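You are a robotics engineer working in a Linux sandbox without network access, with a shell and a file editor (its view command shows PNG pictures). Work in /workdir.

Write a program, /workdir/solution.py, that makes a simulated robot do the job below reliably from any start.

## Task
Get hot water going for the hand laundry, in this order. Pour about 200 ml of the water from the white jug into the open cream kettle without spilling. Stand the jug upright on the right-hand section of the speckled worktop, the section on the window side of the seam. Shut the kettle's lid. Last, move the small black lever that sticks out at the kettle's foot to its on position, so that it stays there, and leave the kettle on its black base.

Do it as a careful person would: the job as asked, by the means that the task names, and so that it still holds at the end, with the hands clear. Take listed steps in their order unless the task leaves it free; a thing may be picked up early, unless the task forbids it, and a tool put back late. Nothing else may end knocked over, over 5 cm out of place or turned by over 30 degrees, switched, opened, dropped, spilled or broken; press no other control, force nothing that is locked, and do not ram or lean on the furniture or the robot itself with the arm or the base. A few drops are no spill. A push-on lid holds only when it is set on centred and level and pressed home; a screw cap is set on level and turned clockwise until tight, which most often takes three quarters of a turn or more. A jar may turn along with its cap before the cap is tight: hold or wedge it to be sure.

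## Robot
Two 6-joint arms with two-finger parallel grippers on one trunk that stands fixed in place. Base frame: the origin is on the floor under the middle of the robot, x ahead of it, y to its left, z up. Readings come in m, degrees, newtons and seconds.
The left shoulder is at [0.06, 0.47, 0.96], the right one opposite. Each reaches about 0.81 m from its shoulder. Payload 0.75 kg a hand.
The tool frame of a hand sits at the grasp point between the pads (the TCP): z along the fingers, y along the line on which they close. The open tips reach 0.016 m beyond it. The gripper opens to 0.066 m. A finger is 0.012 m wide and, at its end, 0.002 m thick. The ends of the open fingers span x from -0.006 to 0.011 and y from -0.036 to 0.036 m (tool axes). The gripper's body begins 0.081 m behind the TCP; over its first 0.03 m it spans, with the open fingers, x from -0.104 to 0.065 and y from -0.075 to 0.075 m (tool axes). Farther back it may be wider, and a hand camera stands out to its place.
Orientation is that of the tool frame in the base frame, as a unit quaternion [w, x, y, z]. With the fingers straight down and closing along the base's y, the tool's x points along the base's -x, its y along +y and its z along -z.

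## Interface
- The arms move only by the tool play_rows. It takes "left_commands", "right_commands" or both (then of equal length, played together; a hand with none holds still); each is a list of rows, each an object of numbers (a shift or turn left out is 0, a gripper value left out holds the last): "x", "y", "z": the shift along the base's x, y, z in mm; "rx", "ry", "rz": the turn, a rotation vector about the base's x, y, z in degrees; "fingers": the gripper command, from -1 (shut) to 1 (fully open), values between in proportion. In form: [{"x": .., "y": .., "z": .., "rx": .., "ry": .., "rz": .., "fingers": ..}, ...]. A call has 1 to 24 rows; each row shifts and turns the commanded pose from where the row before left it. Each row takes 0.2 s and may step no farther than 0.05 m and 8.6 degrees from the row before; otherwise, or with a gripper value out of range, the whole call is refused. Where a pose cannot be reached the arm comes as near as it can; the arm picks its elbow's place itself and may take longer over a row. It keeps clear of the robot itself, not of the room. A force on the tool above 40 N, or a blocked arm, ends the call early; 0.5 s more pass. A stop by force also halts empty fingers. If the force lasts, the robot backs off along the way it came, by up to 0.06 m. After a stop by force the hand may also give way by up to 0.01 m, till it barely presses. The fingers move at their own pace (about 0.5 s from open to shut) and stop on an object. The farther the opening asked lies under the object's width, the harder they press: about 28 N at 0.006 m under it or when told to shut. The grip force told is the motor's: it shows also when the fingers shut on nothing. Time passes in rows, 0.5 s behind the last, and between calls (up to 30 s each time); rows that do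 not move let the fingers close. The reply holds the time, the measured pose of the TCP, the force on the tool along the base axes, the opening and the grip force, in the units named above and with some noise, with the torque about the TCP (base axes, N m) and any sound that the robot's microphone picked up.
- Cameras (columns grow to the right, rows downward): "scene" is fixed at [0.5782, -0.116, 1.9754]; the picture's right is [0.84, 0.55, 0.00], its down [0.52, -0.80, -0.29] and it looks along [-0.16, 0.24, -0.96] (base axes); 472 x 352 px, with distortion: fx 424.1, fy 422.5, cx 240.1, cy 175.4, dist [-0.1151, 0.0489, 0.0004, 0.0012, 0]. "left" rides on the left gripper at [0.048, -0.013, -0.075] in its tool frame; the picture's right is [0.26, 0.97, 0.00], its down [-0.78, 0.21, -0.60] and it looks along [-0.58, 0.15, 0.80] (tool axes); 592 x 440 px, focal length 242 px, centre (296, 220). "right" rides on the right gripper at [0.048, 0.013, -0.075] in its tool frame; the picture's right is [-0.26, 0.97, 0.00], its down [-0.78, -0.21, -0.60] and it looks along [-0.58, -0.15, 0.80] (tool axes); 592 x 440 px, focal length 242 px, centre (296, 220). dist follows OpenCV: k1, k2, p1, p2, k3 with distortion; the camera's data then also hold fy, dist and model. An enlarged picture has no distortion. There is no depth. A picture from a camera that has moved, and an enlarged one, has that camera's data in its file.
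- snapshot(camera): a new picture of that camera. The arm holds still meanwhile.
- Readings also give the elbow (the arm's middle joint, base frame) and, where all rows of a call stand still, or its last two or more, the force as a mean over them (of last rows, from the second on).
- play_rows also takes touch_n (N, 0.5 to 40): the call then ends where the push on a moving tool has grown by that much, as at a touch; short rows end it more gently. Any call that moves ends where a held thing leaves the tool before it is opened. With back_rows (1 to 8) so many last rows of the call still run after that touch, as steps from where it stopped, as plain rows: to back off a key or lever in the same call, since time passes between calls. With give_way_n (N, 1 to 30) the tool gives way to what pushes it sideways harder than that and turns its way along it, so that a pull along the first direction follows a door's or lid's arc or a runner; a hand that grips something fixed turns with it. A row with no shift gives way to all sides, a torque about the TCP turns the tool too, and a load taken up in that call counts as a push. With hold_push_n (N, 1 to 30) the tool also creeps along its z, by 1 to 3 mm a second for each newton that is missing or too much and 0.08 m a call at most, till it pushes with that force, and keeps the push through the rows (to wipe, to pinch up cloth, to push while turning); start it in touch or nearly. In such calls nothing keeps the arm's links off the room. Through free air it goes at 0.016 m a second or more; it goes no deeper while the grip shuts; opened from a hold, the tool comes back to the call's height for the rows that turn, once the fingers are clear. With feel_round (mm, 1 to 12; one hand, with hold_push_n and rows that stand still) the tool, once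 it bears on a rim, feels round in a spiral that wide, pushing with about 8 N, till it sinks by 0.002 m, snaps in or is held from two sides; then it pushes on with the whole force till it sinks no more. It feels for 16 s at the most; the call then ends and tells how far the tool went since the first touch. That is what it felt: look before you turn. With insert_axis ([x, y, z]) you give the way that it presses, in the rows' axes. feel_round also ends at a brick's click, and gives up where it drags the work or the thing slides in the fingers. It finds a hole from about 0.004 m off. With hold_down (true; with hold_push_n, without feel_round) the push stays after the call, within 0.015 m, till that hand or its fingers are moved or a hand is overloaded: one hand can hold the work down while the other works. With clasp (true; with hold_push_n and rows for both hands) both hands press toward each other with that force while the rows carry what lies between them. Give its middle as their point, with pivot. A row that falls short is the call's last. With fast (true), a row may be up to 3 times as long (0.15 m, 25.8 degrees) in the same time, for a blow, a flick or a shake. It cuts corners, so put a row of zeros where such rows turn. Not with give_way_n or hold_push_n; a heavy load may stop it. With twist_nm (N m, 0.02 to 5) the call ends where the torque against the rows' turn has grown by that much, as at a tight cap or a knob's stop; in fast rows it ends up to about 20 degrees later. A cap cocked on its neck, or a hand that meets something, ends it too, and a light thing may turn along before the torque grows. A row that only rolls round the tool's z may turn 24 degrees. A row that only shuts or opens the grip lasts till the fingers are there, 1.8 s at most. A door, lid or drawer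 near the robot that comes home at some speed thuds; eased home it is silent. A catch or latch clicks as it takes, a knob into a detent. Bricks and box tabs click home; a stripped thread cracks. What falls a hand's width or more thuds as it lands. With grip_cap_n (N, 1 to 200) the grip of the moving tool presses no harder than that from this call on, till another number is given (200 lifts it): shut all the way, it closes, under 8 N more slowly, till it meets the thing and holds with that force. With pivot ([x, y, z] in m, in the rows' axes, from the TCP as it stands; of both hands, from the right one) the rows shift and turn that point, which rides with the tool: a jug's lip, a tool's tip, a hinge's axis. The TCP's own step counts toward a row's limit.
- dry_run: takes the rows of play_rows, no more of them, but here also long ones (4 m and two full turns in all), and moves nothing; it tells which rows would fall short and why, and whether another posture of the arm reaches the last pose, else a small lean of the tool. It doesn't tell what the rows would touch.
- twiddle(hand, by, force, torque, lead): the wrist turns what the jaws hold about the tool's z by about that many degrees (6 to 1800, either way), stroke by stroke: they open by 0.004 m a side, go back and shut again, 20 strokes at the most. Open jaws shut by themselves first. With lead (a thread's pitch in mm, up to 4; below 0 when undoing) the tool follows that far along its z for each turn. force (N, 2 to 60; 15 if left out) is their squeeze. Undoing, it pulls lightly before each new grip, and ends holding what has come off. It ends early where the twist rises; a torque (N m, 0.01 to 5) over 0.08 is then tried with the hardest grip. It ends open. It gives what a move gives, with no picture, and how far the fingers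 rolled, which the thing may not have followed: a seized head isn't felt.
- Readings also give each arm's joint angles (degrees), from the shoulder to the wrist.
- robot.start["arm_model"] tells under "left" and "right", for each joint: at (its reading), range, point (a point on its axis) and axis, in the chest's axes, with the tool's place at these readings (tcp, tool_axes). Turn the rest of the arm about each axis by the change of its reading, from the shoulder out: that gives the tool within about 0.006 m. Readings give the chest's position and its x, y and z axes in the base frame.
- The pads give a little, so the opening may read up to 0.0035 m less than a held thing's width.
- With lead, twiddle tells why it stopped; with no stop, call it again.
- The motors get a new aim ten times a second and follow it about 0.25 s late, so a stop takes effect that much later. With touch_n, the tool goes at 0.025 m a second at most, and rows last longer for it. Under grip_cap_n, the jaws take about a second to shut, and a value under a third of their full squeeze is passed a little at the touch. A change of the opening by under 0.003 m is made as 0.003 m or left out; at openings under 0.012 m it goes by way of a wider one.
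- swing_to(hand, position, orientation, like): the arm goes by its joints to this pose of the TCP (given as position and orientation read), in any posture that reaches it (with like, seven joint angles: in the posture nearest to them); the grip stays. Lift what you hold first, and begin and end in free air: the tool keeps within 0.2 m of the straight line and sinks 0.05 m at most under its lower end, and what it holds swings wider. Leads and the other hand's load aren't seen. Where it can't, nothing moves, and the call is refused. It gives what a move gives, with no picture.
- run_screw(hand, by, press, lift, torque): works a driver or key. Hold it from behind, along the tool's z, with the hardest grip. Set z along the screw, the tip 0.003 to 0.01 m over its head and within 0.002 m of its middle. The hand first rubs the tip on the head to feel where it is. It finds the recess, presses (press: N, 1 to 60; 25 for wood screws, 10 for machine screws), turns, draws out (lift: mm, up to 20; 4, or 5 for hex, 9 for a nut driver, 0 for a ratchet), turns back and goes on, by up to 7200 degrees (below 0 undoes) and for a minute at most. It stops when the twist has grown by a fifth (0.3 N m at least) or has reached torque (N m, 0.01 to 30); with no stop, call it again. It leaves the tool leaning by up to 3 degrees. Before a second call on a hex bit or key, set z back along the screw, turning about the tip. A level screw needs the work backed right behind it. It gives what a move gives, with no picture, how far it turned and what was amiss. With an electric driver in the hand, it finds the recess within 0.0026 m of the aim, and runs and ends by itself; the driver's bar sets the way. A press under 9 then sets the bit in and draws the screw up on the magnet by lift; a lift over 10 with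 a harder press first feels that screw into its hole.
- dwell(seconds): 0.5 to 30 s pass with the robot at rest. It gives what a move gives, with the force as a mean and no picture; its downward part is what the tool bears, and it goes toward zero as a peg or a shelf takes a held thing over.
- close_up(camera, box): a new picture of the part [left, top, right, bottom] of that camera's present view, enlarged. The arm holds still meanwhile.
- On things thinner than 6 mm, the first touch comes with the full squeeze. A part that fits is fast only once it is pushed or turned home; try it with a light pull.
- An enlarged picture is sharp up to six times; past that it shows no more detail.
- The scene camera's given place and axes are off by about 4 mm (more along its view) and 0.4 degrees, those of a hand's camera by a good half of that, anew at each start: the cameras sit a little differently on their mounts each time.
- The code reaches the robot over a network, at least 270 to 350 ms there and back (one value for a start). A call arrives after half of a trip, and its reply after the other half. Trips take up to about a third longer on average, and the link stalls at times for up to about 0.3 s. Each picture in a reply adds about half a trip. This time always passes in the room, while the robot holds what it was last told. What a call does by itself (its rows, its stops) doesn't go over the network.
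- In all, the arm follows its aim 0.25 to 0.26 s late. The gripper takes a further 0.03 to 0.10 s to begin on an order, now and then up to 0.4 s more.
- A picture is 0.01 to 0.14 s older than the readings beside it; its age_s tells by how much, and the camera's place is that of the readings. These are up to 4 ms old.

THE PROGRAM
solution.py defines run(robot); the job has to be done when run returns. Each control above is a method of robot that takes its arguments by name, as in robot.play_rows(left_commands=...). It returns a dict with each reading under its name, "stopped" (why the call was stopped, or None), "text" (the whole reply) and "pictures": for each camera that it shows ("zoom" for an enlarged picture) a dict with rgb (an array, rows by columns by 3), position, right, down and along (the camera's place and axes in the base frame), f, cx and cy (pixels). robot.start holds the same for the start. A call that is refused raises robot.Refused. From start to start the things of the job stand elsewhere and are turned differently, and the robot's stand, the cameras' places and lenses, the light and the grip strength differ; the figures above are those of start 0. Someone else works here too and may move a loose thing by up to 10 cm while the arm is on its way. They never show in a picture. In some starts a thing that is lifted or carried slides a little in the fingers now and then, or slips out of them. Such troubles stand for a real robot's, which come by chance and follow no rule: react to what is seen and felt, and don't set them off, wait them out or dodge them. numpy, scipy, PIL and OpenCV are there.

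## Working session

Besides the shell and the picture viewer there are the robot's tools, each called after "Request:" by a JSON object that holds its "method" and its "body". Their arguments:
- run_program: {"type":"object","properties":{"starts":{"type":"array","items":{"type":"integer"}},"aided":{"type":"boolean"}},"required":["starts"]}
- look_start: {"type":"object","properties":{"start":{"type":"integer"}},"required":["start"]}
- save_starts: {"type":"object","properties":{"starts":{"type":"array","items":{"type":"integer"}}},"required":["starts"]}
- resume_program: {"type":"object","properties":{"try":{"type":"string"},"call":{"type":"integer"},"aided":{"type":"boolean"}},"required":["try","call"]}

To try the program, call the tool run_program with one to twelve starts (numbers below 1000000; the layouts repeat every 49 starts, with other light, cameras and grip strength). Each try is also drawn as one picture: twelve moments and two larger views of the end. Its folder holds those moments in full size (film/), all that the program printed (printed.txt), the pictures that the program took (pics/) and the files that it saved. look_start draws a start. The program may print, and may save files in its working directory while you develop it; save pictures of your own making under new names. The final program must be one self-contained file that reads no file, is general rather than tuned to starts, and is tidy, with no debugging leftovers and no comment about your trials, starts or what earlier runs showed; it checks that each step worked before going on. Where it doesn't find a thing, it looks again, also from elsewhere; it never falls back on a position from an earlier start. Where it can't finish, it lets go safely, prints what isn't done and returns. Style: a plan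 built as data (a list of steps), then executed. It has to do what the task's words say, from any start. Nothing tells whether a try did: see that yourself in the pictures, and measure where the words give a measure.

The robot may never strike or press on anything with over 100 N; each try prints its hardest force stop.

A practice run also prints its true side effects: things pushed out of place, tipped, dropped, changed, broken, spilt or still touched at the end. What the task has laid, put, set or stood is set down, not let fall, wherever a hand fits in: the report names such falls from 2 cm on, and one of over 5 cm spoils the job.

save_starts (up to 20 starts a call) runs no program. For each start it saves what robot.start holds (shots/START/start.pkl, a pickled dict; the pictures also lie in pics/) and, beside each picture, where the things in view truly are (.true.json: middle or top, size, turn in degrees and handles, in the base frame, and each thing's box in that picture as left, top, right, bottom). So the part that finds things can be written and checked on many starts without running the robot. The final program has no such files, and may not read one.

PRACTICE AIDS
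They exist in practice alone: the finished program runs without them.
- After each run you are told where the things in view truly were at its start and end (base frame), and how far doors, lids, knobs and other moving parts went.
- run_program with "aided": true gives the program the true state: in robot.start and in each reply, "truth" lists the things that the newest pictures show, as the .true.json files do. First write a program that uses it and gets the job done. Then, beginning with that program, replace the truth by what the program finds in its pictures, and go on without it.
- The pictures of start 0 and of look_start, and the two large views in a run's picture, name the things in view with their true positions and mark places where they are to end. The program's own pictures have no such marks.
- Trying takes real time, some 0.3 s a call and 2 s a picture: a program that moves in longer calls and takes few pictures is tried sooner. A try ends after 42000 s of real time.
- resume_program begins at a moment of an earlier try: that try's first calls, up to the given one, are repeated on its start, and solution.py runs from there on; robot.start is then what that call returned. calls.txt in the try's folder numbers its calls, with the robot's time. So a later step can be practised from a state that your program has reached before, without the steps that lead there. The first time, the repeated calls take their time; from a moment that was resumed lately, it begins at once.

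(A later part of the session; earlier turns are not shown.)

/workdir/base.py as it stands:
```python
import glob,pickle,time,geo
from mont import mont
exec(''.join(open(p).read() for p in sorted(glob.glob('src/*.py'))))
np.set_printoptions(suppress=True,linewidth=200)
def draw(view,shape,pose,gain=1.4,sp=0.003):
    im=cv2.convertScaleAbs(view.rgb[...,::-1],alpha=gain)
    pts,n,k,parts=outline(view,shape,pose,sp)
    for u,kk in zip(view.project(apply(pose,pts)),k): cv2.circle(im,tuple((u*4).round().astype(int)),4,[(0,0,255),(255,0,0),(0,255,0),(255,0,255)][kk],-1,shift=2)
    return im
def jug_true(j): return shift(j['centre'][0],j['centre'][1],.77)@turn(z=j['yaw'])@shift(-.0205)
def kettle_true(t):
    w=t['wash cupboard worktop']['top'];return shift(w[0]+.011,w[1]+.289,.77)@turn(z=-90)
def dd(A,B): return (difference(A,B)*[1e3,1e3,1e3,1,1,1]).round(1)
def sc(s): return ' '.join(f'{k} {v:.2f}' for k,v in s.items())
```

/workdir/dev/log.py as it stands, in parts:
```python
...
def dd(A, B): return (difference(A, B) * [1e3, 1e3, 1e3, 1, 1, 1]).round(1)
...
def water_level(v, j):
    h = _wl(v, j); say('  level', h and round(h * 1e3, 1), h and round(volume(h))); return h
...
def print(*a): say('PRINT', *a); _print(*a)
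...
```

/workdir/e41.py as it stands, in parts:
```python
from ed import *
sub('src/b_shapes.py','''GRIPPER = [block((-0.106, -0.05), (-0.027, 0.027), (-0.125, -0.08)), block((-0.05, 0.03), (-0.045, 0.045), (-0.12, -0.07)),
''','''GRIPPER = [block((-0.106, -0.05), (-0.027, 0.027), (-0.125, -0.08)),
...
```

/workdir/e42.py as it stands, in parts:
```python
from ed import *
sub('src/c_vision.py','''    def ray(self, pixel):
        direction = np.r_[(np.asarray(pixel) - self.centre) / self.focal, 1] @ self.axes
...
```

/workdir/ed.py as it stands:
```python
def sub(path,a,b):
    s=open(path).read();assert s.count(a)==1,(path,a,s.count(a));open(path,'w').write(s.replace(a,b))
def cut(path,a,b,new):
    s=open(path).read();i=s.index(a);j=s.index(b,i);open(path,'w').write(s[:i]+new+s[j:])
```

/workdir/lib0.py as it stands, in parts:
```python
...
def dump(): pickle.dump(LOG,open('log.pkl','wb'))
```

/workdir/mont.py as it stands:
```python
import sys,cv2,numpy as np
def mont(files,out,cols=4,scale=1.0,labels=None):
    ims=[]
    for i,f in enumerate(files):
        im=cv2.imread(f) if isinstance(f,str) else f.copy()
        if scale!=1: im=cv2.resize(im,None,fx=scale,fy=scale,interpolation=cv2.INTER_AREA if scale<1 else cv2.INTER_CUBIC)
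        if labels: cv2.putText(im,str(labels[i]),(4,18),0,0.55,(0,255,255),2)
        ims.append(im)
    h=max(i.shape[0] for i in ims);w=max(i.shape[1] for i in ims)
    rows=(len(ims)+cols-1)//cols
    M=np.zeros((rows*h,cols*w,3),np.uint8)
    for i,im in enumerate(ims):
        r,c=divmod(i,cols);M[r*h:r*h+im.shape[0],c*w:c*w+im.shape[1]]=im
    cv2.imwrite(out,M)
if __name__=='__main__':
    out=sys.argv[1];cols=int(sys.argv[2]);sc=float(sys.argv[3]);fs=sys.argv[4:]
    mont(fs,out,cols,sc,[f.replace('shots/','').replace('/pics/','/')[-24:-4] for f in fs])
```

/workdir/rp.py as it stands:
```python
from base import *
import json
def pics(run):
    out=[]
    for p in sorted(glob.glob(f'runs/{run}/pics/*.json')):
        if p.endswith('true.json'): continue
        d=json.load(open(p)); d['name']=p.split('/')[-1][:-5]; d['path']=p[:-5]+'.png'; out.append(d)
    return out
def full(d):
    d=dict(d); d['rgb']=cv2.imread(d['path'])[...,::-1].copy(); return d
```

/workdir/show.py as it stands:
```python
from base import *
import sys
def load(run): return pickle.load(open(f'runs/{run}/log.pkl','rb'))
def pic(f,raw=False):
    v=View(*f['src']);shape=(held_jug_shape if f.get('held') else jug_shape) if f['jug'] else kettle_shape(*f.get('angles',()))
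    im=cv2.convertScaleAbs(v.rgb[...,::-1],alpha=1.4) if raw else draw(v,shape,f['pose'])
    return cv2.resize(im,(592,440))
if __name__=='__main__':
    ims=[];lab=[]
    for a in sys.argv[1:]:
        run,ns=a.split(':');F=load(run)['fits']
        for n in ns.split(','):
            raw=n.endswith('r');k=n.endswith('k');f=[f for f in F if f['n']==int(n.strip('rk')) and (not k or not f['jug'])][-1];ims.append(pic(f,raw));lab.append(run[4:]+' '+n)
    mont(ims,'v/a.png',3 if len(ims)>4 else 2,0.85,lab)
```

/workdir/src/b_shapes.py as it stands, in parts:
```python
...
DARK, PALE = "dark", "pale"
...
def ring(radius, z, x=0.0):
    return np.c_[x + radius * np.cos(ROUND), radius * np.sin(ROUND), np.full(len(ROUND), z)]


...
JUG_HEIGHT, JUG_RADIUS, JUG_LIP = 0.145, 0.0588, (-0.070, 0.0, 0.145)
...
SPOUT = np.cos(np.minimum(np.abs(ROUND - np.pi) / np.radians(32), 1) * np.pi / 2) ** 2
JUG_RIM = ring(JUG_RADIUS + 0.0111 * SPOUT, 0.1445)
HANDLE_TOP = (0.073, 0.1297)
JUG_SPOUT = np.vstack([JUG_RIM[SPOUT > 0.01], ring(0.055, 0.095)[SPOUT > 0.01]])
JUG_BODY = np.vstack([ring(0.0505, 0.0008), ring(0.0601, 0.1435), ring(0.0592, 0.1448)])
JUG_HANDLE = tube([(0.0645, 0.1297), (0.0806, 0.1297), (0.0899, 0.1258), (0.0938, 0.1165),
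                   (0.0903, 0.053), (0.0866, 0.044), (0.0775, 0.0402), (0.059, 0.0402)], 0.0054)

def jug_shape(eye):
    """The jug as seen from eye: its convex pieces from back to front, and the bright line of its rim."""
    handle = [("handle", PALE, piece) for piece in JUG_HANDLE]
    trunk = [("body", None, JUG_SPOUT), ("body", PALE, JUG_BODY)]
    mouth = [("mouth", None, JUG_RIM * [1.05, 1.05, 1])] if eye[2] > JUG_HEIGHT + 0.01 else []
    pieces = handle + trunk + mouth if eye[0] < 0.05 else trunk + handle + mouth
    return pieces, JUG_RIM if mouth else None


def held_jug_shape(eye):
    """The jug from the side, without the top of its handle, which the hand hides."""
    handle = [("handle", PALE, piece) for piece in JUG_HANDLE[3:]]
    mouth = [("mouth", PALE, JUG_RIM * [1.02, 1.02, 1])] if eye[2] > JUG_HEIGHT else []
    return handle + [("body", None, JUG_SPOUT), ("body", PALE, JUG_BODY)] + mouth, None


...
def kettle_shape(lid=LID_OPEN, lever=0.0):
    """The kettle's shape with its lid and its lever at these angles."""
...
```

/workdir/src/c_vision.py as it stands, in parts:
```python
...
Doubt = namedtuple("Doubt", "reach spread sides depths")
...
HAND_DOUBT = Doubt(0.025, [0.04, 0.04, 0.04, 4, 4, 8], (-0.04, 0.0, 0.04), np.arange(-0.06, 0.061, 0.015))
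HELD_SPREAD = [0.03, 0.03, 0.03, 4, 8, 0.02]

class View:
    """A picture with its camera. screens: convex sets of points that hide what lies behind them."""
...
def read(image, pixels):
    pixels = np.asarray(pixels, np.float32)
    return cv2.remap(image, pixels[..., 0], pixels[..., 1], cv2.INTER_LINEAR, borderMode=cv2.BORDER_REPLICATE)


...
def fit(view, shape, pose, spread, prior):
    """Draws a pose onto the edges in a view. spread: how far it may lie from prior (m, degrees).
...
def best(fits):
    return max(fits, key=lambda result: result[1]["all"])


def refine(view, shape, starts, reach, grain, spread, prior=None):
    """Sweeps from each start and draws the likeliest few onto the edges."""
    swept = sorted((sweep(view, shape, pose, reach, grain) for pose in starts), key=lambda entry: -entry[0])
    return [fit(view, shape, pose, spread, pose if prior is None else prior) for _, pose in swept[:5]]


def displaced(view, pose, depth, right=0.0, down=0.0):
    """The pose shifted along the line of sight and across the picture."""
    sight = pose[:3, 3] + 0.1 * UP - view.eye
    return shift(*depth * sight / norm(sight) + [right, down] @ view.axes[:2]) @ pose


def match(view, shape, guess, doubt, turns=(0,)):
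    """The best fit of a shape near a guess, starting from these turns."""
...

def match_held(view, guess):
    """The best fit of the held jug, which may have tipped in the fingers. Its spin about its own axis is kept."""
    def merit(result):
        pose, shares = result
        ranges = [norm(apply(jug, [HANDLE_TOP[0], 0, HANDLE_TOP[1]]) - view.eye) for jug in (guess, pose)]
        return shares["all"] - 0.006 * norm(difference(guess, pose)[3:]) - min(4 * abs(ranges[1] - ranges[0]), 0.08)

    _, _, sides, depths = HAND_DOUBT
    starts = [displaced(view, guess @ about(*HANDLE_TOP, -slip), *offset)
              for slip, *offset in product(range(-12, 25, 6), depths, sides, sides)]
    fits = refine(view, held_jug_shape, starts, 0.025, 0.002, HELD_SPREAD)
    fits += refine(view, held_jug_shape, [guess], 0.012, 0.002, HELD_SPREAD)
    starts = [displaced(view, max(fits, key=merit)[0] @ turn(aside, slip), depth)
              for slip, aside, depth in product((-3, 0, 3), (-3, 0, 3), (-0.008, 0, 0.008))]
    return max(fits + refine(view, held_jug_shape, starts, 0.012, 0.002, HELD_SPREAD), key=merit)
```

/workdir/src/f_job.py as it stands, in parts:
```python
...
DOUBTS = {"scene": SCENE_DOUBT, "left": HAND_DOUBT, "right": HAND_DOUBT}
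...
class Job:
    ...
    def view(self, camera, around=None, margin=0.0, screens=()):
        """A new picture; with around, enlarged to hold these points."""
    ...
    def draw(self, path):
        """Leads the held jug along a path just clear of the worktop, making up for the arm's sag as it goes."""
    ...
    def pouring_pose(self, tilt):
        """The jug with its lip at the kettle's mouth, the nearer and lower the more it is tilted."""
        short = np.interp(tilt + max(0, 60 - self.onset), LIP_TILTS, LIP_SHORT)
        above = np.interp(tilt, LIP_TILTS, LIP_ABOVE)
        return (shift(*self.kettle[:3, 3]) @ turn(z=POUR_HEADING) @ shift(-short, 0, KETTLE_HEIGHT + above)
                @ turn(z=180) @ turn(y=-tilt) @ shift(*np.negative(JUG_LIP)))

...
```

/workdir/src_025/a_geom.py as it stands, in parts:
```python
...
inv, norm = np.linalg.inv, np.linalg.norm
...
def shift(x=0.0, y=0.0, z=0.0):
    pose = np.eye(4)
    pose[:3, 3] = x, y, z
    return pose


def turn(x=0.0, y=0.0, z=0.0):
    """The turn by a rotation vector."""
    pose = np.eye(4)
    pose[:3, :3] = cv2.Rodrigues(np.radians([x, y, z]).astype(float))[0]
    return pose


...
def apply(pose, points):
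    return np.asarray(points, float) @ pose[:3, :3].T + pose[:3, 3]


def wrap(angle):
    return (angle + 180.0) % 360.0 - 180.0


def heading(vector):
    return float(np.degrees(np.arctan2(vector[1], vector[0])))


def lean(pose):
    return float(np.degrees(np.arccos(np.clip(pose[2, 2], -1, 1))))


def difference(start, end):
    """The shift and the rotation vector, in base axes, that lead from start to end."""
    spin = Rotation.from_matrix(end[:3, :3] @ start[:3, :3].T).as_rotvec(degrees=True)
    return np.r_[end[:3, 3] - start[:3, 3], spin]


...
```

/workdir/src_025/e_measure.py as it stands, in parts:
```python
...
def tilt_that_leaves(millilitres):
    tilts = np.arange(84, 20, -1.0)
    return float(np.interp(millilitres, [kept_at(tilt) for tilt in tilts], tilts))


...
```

```bash
cd /workdir && cat > t40.py <<'EOF'
from rp import *
R={d['name'][:3]:d for d in pics('026_start457')}
K=shift(.57,.227,.77)@turn(z=-90)
def V(n): return View(full(R[n]))
off={}
for n,c in (('077','right'),('078','scene')):
    P,S=match(V(n),kettle_shape(),K,DOUBTS[c]);print(n,dd(K,P),sc(S));off[c]=P@inv(K)
class J: pass
j=J();j.kettle=K;j.onset=tilt_that_leaves(273);print('onset',j.onset)
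ims=[]
for n,c,t in (('079','right',30),('082','right',46),('084','right',56),('085','scene',56)):
    v=V(n);plan=Job.pouring_pose(j,t);g=off[c]@plan
    P0,S0=match_held(v,g)
    res=[]
    for yaw in (-50,-35,-20,-10,0,10,20):
        h=apply(g,[HANDLE_TOP[0],0,HANDLE_TOP[1]])
        res.append(match_held(v,shift(*h)@turn(z=yaw)@shift(*-h)@g))
    P,S=best(res);P,S=fit(v,held_jug_shape,P,[.03,.03,.03,8,8,15],P)
    for Q,s in ((P0,S0),(P,S)):
        W=inv(off[c])@Q
        print(n,dd(plan,W),'lean',round(lean(W),1),'toward',round(heading(W[:3,2])),'lip',((apply(W,JUG_LIP)-K[:3,3])*1e3).round(),sc(s))
        ims.append(cv2.resize(draw(v,held_jug_shape,Q),(592,440)))
mont(ims,'v/a.png',4,0.7)
EOF
python t40.py
```

```text
077 [-0.2 -3.3 -7.7  2.3  2.  -1.5] all 0.59 base 0.63 body 0.96 gauge 1.00 handle 0.41 lever 0.80 lid 0.29 mouth 0.21
078 [ 0.1  5.4 -4.8  0.1 -0.  -0.1] all 0.84 base 0.83 body 0.92 handle 0.82 lever 0.86 lid 0.73 mouth 0.84
onset 63.11741779522022
079 [-5.  20.6 -4.3  8.8  2.7 -2.6] lean 38.7 toward -57 lip [-52.  59. 259.] all 0.56 body 0.73 handle 0.36 mouth 0.50
079 [ -3.1  21.3  -4.6   5.3   2.  -10.5] lean 35.5 toward -63 lip [-67.  54. 266.] all 0.76 body 0.69 handle 0.57 mouth 0.93
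082 [-10.9 -21.8  10.6   0.3   4.    3. ] lean 48.9 toward -44 lip [-29.  16. 264.] all 0.44 body 0.54 handle 0.29 mouth 0.40
082 [ 36.1  37.5   1.8   3.1  -3.2 -20.9] lean 47.3 toward -75 lip [-43.  41. 259.] all 0.66 body 0.58 handle 0.36 mouth 0.88
084 [  8.8 -21.5 -13.4  -1.7   1.1   2.9] lean 55.5 toward -46 lip [ -4.   7. 231.] all 0.42 body 0.52 handle 0.26 mouth 0.41
084 [ 52.9  47.2  -0.3   0.1   1.1 -35. ] lean 56.5 toward -84 lip [-54.  33. 241.] all 0.63 body 0.55 handle 0.29 mouth 0.82
085 [-6.4  4.5 -9.7  0.6  1.7  1.5] lean 57.6 toward -48 lip [-22.  30. 228.] all 0.38 body 0.36 handle 0.25 mouth 0.41
085 [ 51.   52.9 -12.5   6.6  -9.4 -26.2] lean 58.3 toward -83 lip [-36.  41. 225.] all 0.79 body 0.68 handle 1.00 mouth 0.88
```

View /workdir/v/a.png

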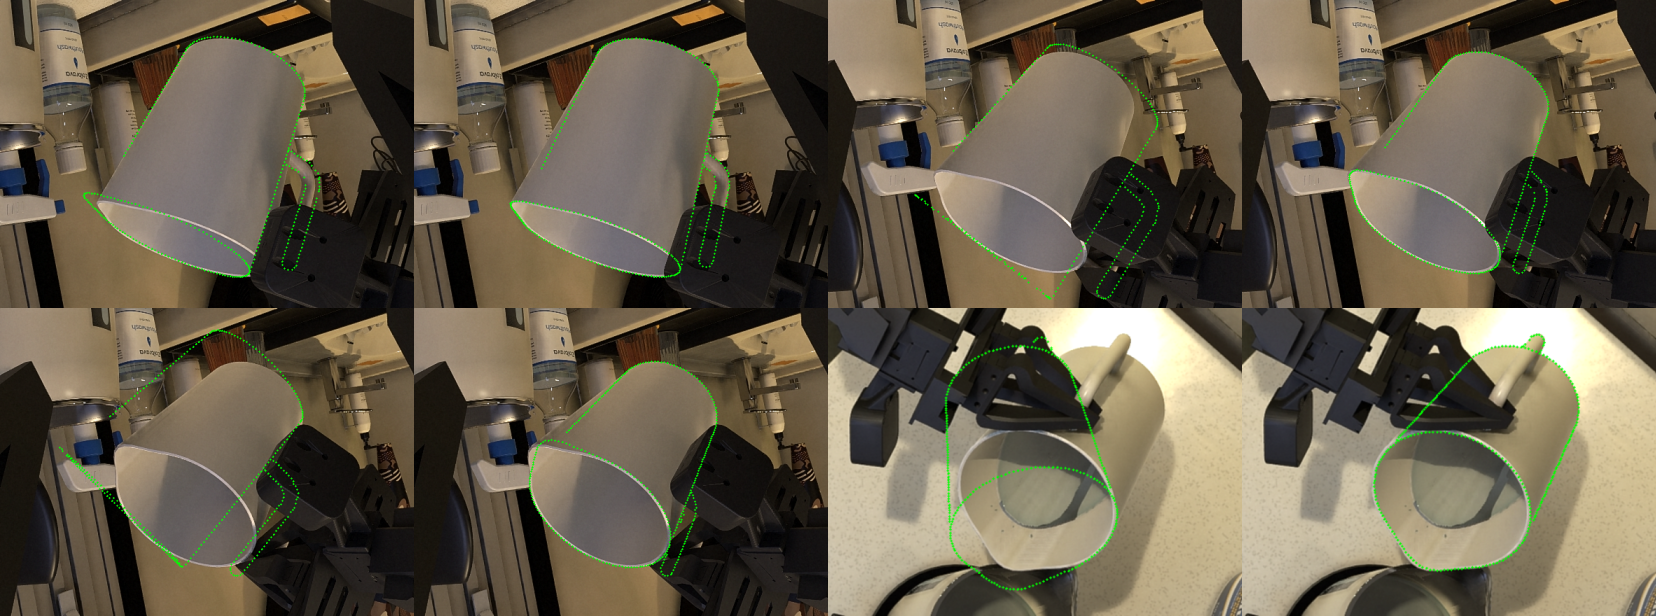

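```bash
cd /workdir && ls runs/*/log.pkl | wc -l; cat > t41.py <<'EOF'
from show import *
import os
H=[]
for p in sorted(glob.glob('runs/01[5-9]_*/log.pkl')+glob.glob('runs/02*/log.pkl')):
    try: L=pickle.load(open(p,'rb'))
    except Exception as e: print(p,e);continue
    for f in L['fits']:
        if f.get('held'): f['run']=p.split('/')[1];H.append(f)
print(len(H),len({f['run'] for f in H}))
pickle.dump(H,open('held.pkl','wb'))
s=np.array([f['shares']['all'] for f in H]);print(np.percentile(s,[0,1,5,25,50,75,100]).round(2))
ims=[]
for f in [H[i] for i in (3,100,200,300,400,len(H)-4)]:
    ims.append(pic(f))
mont(ims,'v/a.png',3,0.9)
EOF
python t41.py
```

```text
112
runs/019_start10/log.pkl Ran out of input
runs/019_start11/log.pkl Ran out of input
runs/019_start12/log.pkl Ran out of input
runs/019_start13/log.pkl Ran out of input
runs/019_start14/log.pkl Ran out of input
runs/019_start16/log.pkl Ran out of input
runs/019_start17/log.pkl Ran out of input
runs/019_start18/log.pkl Ran out of input
runs/019_start19/log.pkl Ran out of input
runs/019_start20/log.pkl Ran out of input
runs/019_start8/log.pkl Ran out of input
runs/019_start9/log.pkl Ran out of input
439 57
[0.66 0.67 0.7  0.74 0.77 0.79 0.85]
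```

View /workdir/v/a.png

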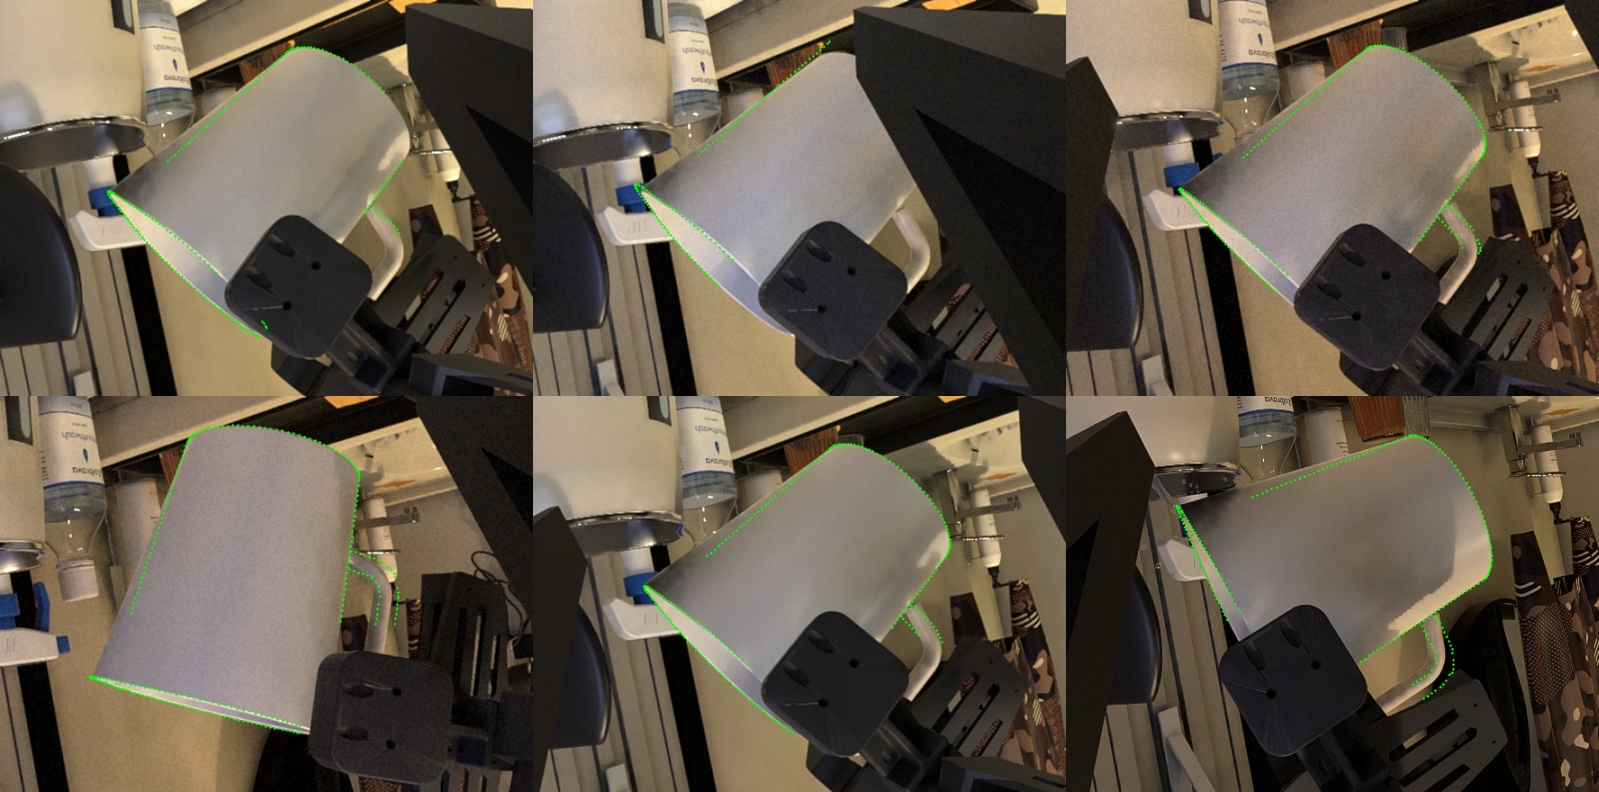

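```bash
cd /workdir; cat > t42.py <<'EOF'
import base
from base import *
H=pickle.load(open('held.pkl','rb'))
def mk(rad0=0.0505):
    W=np.vstack([JUG_BODY,JUG_RIM*[1.02,1.02,1]-[0,0,0.001]])
    def sh(eye):
        handle = [("handle", PALE, piece) for piece in JUG_HANDLE[3:]]
        mouth = [("mouth", PALE, JUG_RIM * [1.02, 1.02, 1])] if eye[2] > JUG_HEIGHT else []
        return handle + [("body", PALE, W)] + mouth, None
    return sh
def err(f,P):
    cam='scene' if f['src'][0]['position'][2]>1.7 else 'right'
    J=inv(f['bearings'][cam])@P;t=f['truth']
    return np.r_[(apply(J,[.0205,0,.0725])-t['centre'])*1e3,lean(J)-t['tilt']]
if __name__=='__main__':
    sh=mk();A=[];B=[];C=[];ims=[]
    for i,f in enumerate(H):
        if not f['truth']: continue
        v=View(*f['src']);P,S=fit(v,sh,f['pose'],HELD_SPREAD,f['pose'])
        Q,T=fit(v,sh,P,[.03,.03,.03,4,8,5],P)
        A.append(np.r_[err(f,f['pose']),f['shares']['all']]);B.append(np.r_[err(f,P),S['all']]);C.append(np.r_[err(f,Q),T['all'],difference(P,Q)[3:]@P[:3,2]])
        if i in (3,100,200,300,400,len(H)-4): ims.append(cv2.resize(draw(v,sh,P),(592,440)))
    for X in (A,B,C):
        X=np.array(X);print(X.mean(0).round(2),X.std(0).round(2),np.percentile(X[:,4],[0,1,5,50,100]).round(2))
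    mont(ims,'v/a.png',3,0.9)
EOF
time python t42.py
```

```text
[ 0.21 -1.14  2.06  0.2   0.77] [5.14 7.3  0.81 0.37 0.04] [0.66 0.67 0.7  0.77 0.85]
[ 0.18 -0.91  2.14  0.18  0.91] [5.14 7.1  0.85 0.35 0.04] [0.72 0.79 0.84 0.91 1.  ]
[ 0.47 -0.7   2.14  0.17  0.92 -1.02] [5.18 7.1  0.85 0.35 0.04 1.79] [0.77 0.8  0.85 0.92 1.  ]
real	0m42.406s
user	0m35.690s
sys	0m0.875s
```

View /workdir/v/a.png

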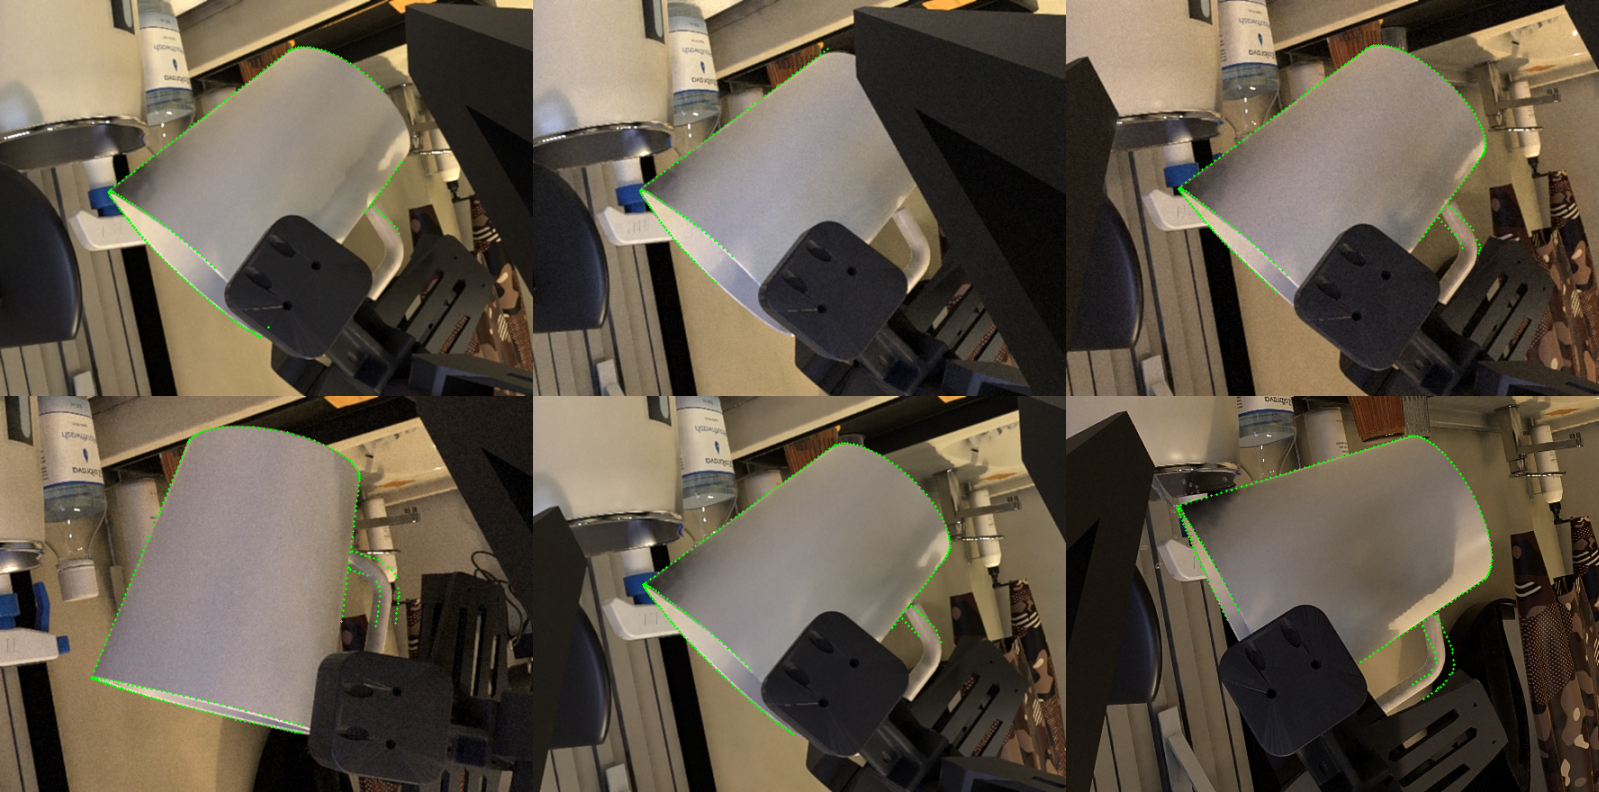

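```bash
cd /workdir && cat > t43.py <<'EOF'
import sys,base
from base import *
from t42 import mk,H
from multiprocessing import Pool
cv2.setNumThreads(1)
old_shape=base.held_jug_shape;new_shape=mk()
def swung(pose,slip=0,aside=0,spin=0):
    return pose@shift(HANDLE_TOP[0],0,HANDLE_TOP[1])@turn(aside,-slip,spin)@shift(-HANDLE_TOP[0],0,-HANDLE_TOP[1])
SP=[0.03,0.03,0.03,6,8,2.0]
def mh2(view,guess):
    sh=new_shape
    def merit(result):
        pose, shares = result
        ranges = [norm(apply(jug, [HANDLE_TOP[0], 0, HANDLE_TOP[1]]) - view.eye) for jug in (guess, pose)]
        return shares["all"] - 0.003 * norm(difference(guess, pose)[3:]) - min(3 * abs(ranges[1] - ranges[0]), 0.06)
    _, _, sides, depths = HAND_DOUBT
    starts = [displaced(view, swung(guess,slip,aside), depth) for slip,aside,depth in product(range(-12, 25, 6),(-8,0,8), depths)]
    fits = refine(view, sh, starts, 0.065, 0.002, SP)
    fits += refine(view, sh, [guess], 0.012, 0.002, SP)
    for k in (2,1):
        b=max(fits, key=merit)[0]
        starts = [displaced(view, b @ turn(k*aside, slip), depth) for slip, aside, depth in product((-3, 0, 3), (-6,-3, 0, 3,6), (-0.008, 0, 0.008))]
        fits+=refine(view, sh, starts, 0.02, 0.002, SP)
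    return max(fits, key=merit)
def one(a):
    i,mode=a;f=H[i];rg=np.random.default_rng(i);v=View(*f['src'])
    T,_=fit(v,new_shape,f['pose'],[.03,.03,.03,4,8,5],f['pose'])
    h=apply(T,[HANDLE_TOP[0],0,HANDLE_TOP[1]])
    g=shift(*rg.normal(0,.012,3))@shift(*h)@turn(z=rg.uniform(-14,14))@shift(*-h)@swung(T,rg.uniform(-15,8),rg.uniform(-5,5))
    t=time.time()
    base.held_jug_shape=old_shape if mode==0 else new_shape
    P,S=mh2(v,g) if mode==2 else base.match_held(v,g)
    return norm(apply(P,JUG_LIP)-apply(T,JUG_LIP))*1e3,np.degrees(np.arccos(min(1,P[:3,2]@T[:3,2]))),S['all'],time.time()-t,i
if __name__=='__main__':
    for mode in map(int,sys.argv[1:]):
        with Pool(2) as p: X=np.array(p.map(one,[(i,mode) for i in range(0,len(H),5)]))
        bad=(X[:,0]>12)|(X[:,1]>3)
        print(mode,'bad',bad.sum(),'of',len(X),'time',X[:,3].mean().round(2),'good min',np.sort(X[~bad,2])[:4].round(2),'lip',np.percentile(X[~bad,0],[50,90,100]).round(1));print(X[bad][np.argsort(-X[bad,2])][:8].round(2),flush=True)
EOF
time python t43.py 0 1 2
```

```text
0 bad 23 of 88 time 2.9 good min [0.6  0.68 0.69 0.69] lip [ 2.9 10.1 11.3]
[[ 14.23   0.27   0.76   2.65 275.  ]
 [ 15.28   0.33   0.76   4.59  50.  ]
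 [ 17.22   1.16   0.76   1.68 135.  ]
 [ 12.92   0.31   0.76   2.84 165.  ]
 [ 15.14   0.72   0.75   3.82   0.  ]
 [ 17.81   2.37   0.71   2.58  10.  ]
 [ 15.22   0.94   0.71   1.76  35.  ]
 [ 27.83   6.63   0.7    1.85 330.  ]]
1 bad 16 of 88 time 2.67 good min [0.75 0.78 0.78 0.83] lip [ 2.7  9.4 11.9]
[[ 21.68   0.16   0.97   1.99 100.  ]
 [ 15.09   0.1    0.92   2.    35.  ]
 [ 14.71   0.27   0.92   2.29  50.  ]
 [ 15.23   0.11   0.84   2.02 135.  ]
 [ 14.38   0.11   0.82   2.75 275.  ]
 [ 12.18   0.1    0.82   2.03  60.  ]
 [ 15.29   0.74   0.81   2.13   0.  ]
 [ 20.56   3.07   0.78   2.96 220.  ]]
2 bad 9 of 88 time 1.37 good min [0.78 0.79 0.8  0.81] lip [ 1.5  7.2 11.7]
[[ 24.17   0.12   0.98   1.4  100.  ]
 [ 14.2    0.27   0.93   1.86  50.  ]
 [ 15.11   0.09   0.92   1.3   35.  ]
 [ 55.21   0.58   0.88   1.15 125.  ]
 [ 13.65   0.1    0.85   1.14 275.  ]
 [ 15.27   0.1    0.84   1.06 135.  ]
 [ 15.46   0.71   0.83   1.42  60.  ]
 [ 21.4    2.42   0.8    1.23 220.  ]]
real	5m32.188s
user	7m18.227s
sys	0m0.801s
```

```bash
cd /workdir && sed -i 's/^SP=.*/SP=[0.03,0.03,0.03,6,8,5.0]/' t43.py && python t43.py 2; cat > t44.py <<'EOF'
from t43 import *
ims=[];lab=[]
for i in map(int,sys.argv[1:]):
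    f=H[i];v=View(*f['src']);T,S=fit(v,new_shape,f['pose'],[.03,.03,.03,4,8,5],f['pose']);ims.append(cv2.resize(draw(v,new_shape,T),(592,440)));lab.append(f"{i} {f['run']} {S['all']:.2f}")
mont(ims,'v/a.png',3,0.8,lab)
EOF
python t44.py 125 50 35 275 220 60
```

```text
2 bad 6 of 88 time 1.62 good min [0.81 0.82 0.84 0.86] lip [ 0.4  4.7 11.1]
[[ 26.83   0.25   0.96   2.15 100.  ]
 [ 51.77   0.53   0.89   2.1  125.  ]
 [ 13.64   0.1    0.85   1.67 275.  ]
 [ 22.43   2.83   0.79   1.24 220.  ]
 [ 16.4    0.28   0.77   1.61 235.  ]
 [ 98.3    9.72   0.57   1.25  55.  ]]
```

View /workdir/v/a.png

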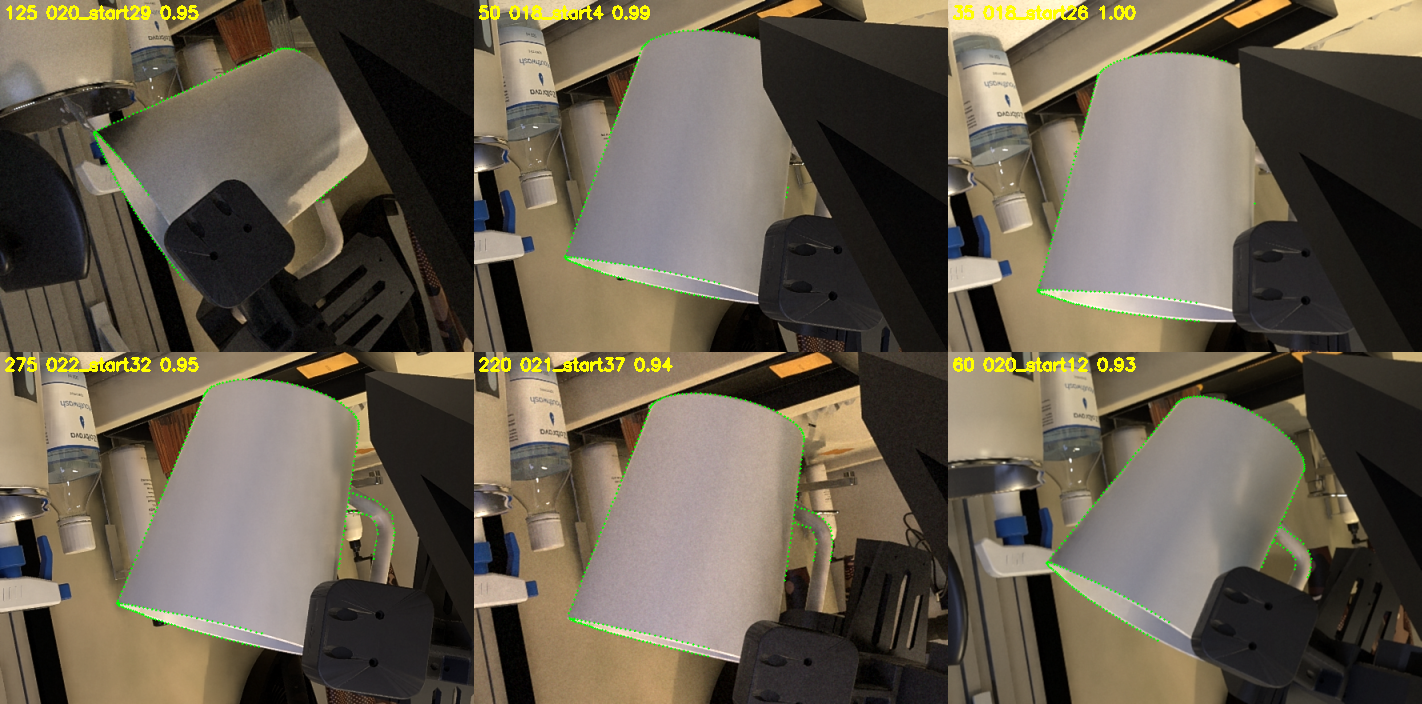

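```bash
cd /workdir && cat > e43.py <<'EOF'
from ed import *
b='src/b_shapes.py'
sub(b,'''JUG_SPOUT = np.vstack([JUG_RIM[SPOUT > 0.01], ring(0.055, 0.095)[SPOUT > 0.01]])
JUG_BODY = np.vstack([ring(0.0505, 0.0008), ring(0.0601, 0.1435), ring(0.0592, 0.1448)])
''','''JUG_BODY = np.vstack([ring(0.0505, 0.0008), ring(0.0601, 0.1435), ring(0.0592, 0.1448)])
JUG_WITH_SPOUT = np.vstack([JUG_BODY, ring(0.06 + 0.0113 * SPOUT, 0.1435)[SPOUT > 0.01]])
''')
sub(b,'''    trunk = [("body", None, JUG_SPOUT), ("body", PALE, JUG_BODY)]
''','''    trunk = [("body", PALE, JUG_WITH_SPOUT)]
''')
sub(b,'''[("body", None, JUG_SPOUT), ("body", PALE, JUG_BODY)] + mouth''','''[("body", PALE, JUG_WITH_SPOUT)] + mouth''')
c='src/c_vision.py'
s=open(c).read();i=s.index('def match_held')
s=s[:i]+'''def match_held(view, guess):
    """The best fit of the held jug, which may have swung about the top of its handle."""
    pivot = shift(HANDLE_TOP[0], 0, HANDLE_TOP[1])

    def merit(result):
        pose, shares = result
        ranges = [norm((jug @ pivot)[:3, 3] - view.eye) for jug in (guess, pose)]
        return shares["all"] - 0.003 * norm(difference(guess, pose)[3:]) - 2 * abs(ranges[1] - ranges[0])

    def around(pose, reach, *ranges):
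        starts = [displaced(view, pose @ pivot @ turn(*swing) @ inv(pivot), depth)
                  for *swing, depth in product(*ranges)]
        return refine(view, held_jug_shape, starts, reach, 0.002, HELD_SPREAD)

    fits = around(guess, 0.012, [0], [0], [0], [0])
    for aside in (-8, 0, 8):
        fits += around(guess, 0.065, [aside], range(-24, 13, 6), [0], HAND_DOUBT.depths)
    for wide in (2, 1):
        fits += around(max(fits, key=merit)[0], 0.03, wide * np.arange(-6, 7, 3), (-3, 0, 3),
                       wide * np.array([-5, 0, 5]), (-0.008, 0, 0.008))
    return max(fits, key=merit)
'''
s=s.replace('HELD_SPREAD = [0.03, 0.03, 0.03, 4, 8, 0.02]','HELD_SPREAD = [0.03, 0.03, 0.03, 6, 8, 5]')
open(c,'w').write(s)
EOF
python e43.py; cat > t45.py <<'EOF'
import sys
from base import *
from multiprocessing import Pool
cv2.setNumThreads(1)
H=pickle.load(open('held.pkl','rb'))
PV=shift(HANDLE_TOP[0],0,HANDLE_TOP[1])
def one(i):
    f=H[i];rg=np.random.default_rng(i);v=View(*f['src'])
    T,_=fit(v,held_jug_shape,f['pose'],HELD_SPREAD,f['pose'])
    h=(T@PV)[:3,3]
    g=shift(*rg.normal(0,.012,3))@shift(*h)@turn(z=rg.uniform(-14,14))@shift(*-h)@T@PV@turn(y=-rg.uniform(-15,8),x=rg.uniform(-5,5))@inv(PV)
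    t=time.time();P,S=match_held(v,g)
    return norm(apply(P,JUG_LIP)-apply(T,JUG_LIP))*1e3,np.degrees(np.arccos(min(1,P[:3,2]@T[:3,2]))),S['all'],time.time()-t,i
if __name__=='__main__':
    with Pool(2) as p: X=np.array(p.map(one,range(*map(int,sys.argv[1:]))))
    bad=(X[:,0]>10)|(X[:,1]>2)
    print('bad',bad.sum(),'of',len(X),'time',X[:,3].mean().round(2),'good min',np.sort(X[~bad,2])[:4].round(2),'lip',np.percentile(X[~bad,0],[50,90,100]).round(1));print(X[bad][np.argsort(-X[bad,2])][:12].round(2),flush=True)
EOF
time python t45.py 0 439 2
```

```text
bad 11 of 220 time 2.58 good min [0.84 0.84 0.85 0.86] lip [0.5 5.3 9.9]
[[ 21.39   0.33   0.97   4.13  98.  ]
 [ 10.06   0.04   0.96   2.16 312.  ]
 [ 12.12   0.55   0.96   2.61  38.  ]
 [ 10.94   0.56   0.96   2.49 324.  ]
 [ 12.43   5.97   0.96   1.7   14.  ]
 [ 10.51   0.41   0.96   2.54 438.  ]
 [ 11.28   0.25   0.95   2.75 436.  ]
 [ 10.3    0.35   0.95   2.48 126.  ]
 [ 12.81   0.41   0.95   3.25  76.  ]
 [ 10.68   0.11   0.91   2.33 266.  ]
 [ 11.2    0.39   0.9    1.86 372.  ]]
real	5m10.416s
user	7m32.620s
sys	0m0.952s
```

```bash
cd /workdir && cat > t46.py <<'EOF'
import sys
from base import *
from multiprocessing import Pool
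cv2.setNumThreads(1)
H=pickle.load(open('held.pkl','rb'))
def spin_err(J,t):
    ss=np.arange(-30,30,.25);return ss[np.argmin([abs(wrap(heading((J@turn(z=s))[:3,0])-t['yaw'])) for s in ss])]
def one(i):
    f=H[i];v=View(*f['src']);P,S=match_held(v,f['guess'])
    cam='scene' if f['src'][0]['position'][2]>1.7 else 'right';B=inv(f['bearings'][cam]);t=f['truth']
    o=[]
    for Q in (f['pose'],P):
        J=B@Q;s=spin_err(J,t);o+=list((apply(J@turn(z=s),[.0205,0,.0725])-t['centre'])*1e3)+[lean(J)-t['tilt'],s]
    m=(apply(P,[0,0,.145])-apply(f['pose'],[0,0,.145]))*1e3
    return [i,S['all']]+o+list(m)+[np.degrees(np.arccos(min(1,P[:3,2]@f['pose'][:3,2])))]
if __name__=='__main__':
    with Pool(2) as p: X=np.array(p.map(one,[i for i in range(1,439,2) if H[i]['truth']]))
    np.save('t46.npy',X)
    print('score',np.percentile(X[:,1],[0,1,5,50]).round(2))
    for a in (X[:,2:7],X[:,7:12],X[:,12:]): print(a.mean(0).round(2),a.std(0).round(2),np.abs(a).max(0).round(1))
EOF
time python t46.py
```

```text
score [0.8  0.85 0.88 0.93]
[ 0.51 -0.94  2.03  0.22 -0.97] [5.09 7.21 0.82 0.37 2.91] [11.6 32.   4.3  1.4 11.8]
[ 0.49 -0.69  2.08  0.18  0.18] [5.05 7.04 0.92 0.36 2.25] [11.6 22.4  4.3  1.2 13. ]
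[-0.06  0.26  0.08  0.2 ] [0.94 1.62 0.49 0.45] [ 7.8 19.6  4.4  6. ]
real	4m47.852s
user	7m20.647s
sys	0m1.268s
```

```bash
cd /workdir && cat > e44.py <<'EOF'
from ed import *
c='src/c_vision.py'
sub(c,'''    return max(fits, key=merit)
''','''    pose, shares = max(fits, key=merit)
    return pose @ turn(z=difference(pose, guess)[3:] @ pose[:3, 2]), shares
''')
sub(c,'''which may have swung about the top of its handle."""''','''which may have swung about the top of its handle.
    The pose given keeps the guess's spin about the jug's own axis."""''')
EOF
python e44.py; cat > t47.py <<'EOF'
import sys
from base import *
from multiprocessing import Pool
cv2.setNumThreads(1)
F=[]
for p in sorted(glob.glob('runs/02[1257]*/log.pkl')):
    for f in pickle.load(open(p,'rb'))['fits']:
        if f['jug'] and not f.get('held'): f['run']=p.split('/')[1];F.append(f)
F=F[::2]
def one(i):
    f=F[i];v=View(*f['src']);P,S=match(v,jug_shape,f['guess'],Doubt(*f['args'][0]),*f['args'][1:])
    e=apply(inv(P),v.eye);kind=0 if v.eye[2]>1.7 else 1 if norm(e[:2])<.12 and e[2]>.25 else 2 if e[2]>.2 else 3
    lv=[water_level(v,Q) or 0 for Q in (f['pose'],P)] if kind==1 else [0,0]
    return [i,kind,f['shares']['all'],S['all']]+list(dd(f['pose']@shift(z=.13),P@shift(z=.13)))+[(lv[1]-lv[0])*1e3]
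if __name__=='__main__':
    with Pool(2) as p: X=np.array(p.map(one,range(len(F))))
    for k in range(4):
        a=X[X[:,1]==k]
        if len(a): print(k,len(a),'old',np.percentile(a[:,2],[0,5,50]).round(2),'new',np.percentile(a[:,3],[0,5,50]).round(2),'\n ',a[:,4:].mean(0).round(1),np.percentile(np.abs(a[:,4:]),90,axis=0).round(1))
    for r in X[(np.abs(X[:,4:]).max(1)>5)]: print(F[int(r[0])]['run'],F[int(r[0])]['n'],r.round(2))
EOF
time python t47.py
```

```text
0 83 old [0.79 0.83 0.93] new [0.79 0.82 0.94] 
  [-0.   0.  -0.1  0.  -0.  -0.   0. ] [0.1 0.1 0.6 0.1 0.  0.1 0. ]
2 111 old [0.29 0.8  0.86] new [0.3  0.83 0.93] 
  [ 0.1 -0.  -0.   0.  -0.   0.   0. ] [0.1 0.2 0.2 0.1 0.  0.2 0. ]
3 43 old [0.86 0.88 0.92] new [0.86 0.88 0.92] 
  [0. 0. 0. 0. 0. 0. 0.] [0. 0. 0. 0. 0. 0. 0.]
real	2m3.137s
user	3m5.729s
sys	0m1.038s
```

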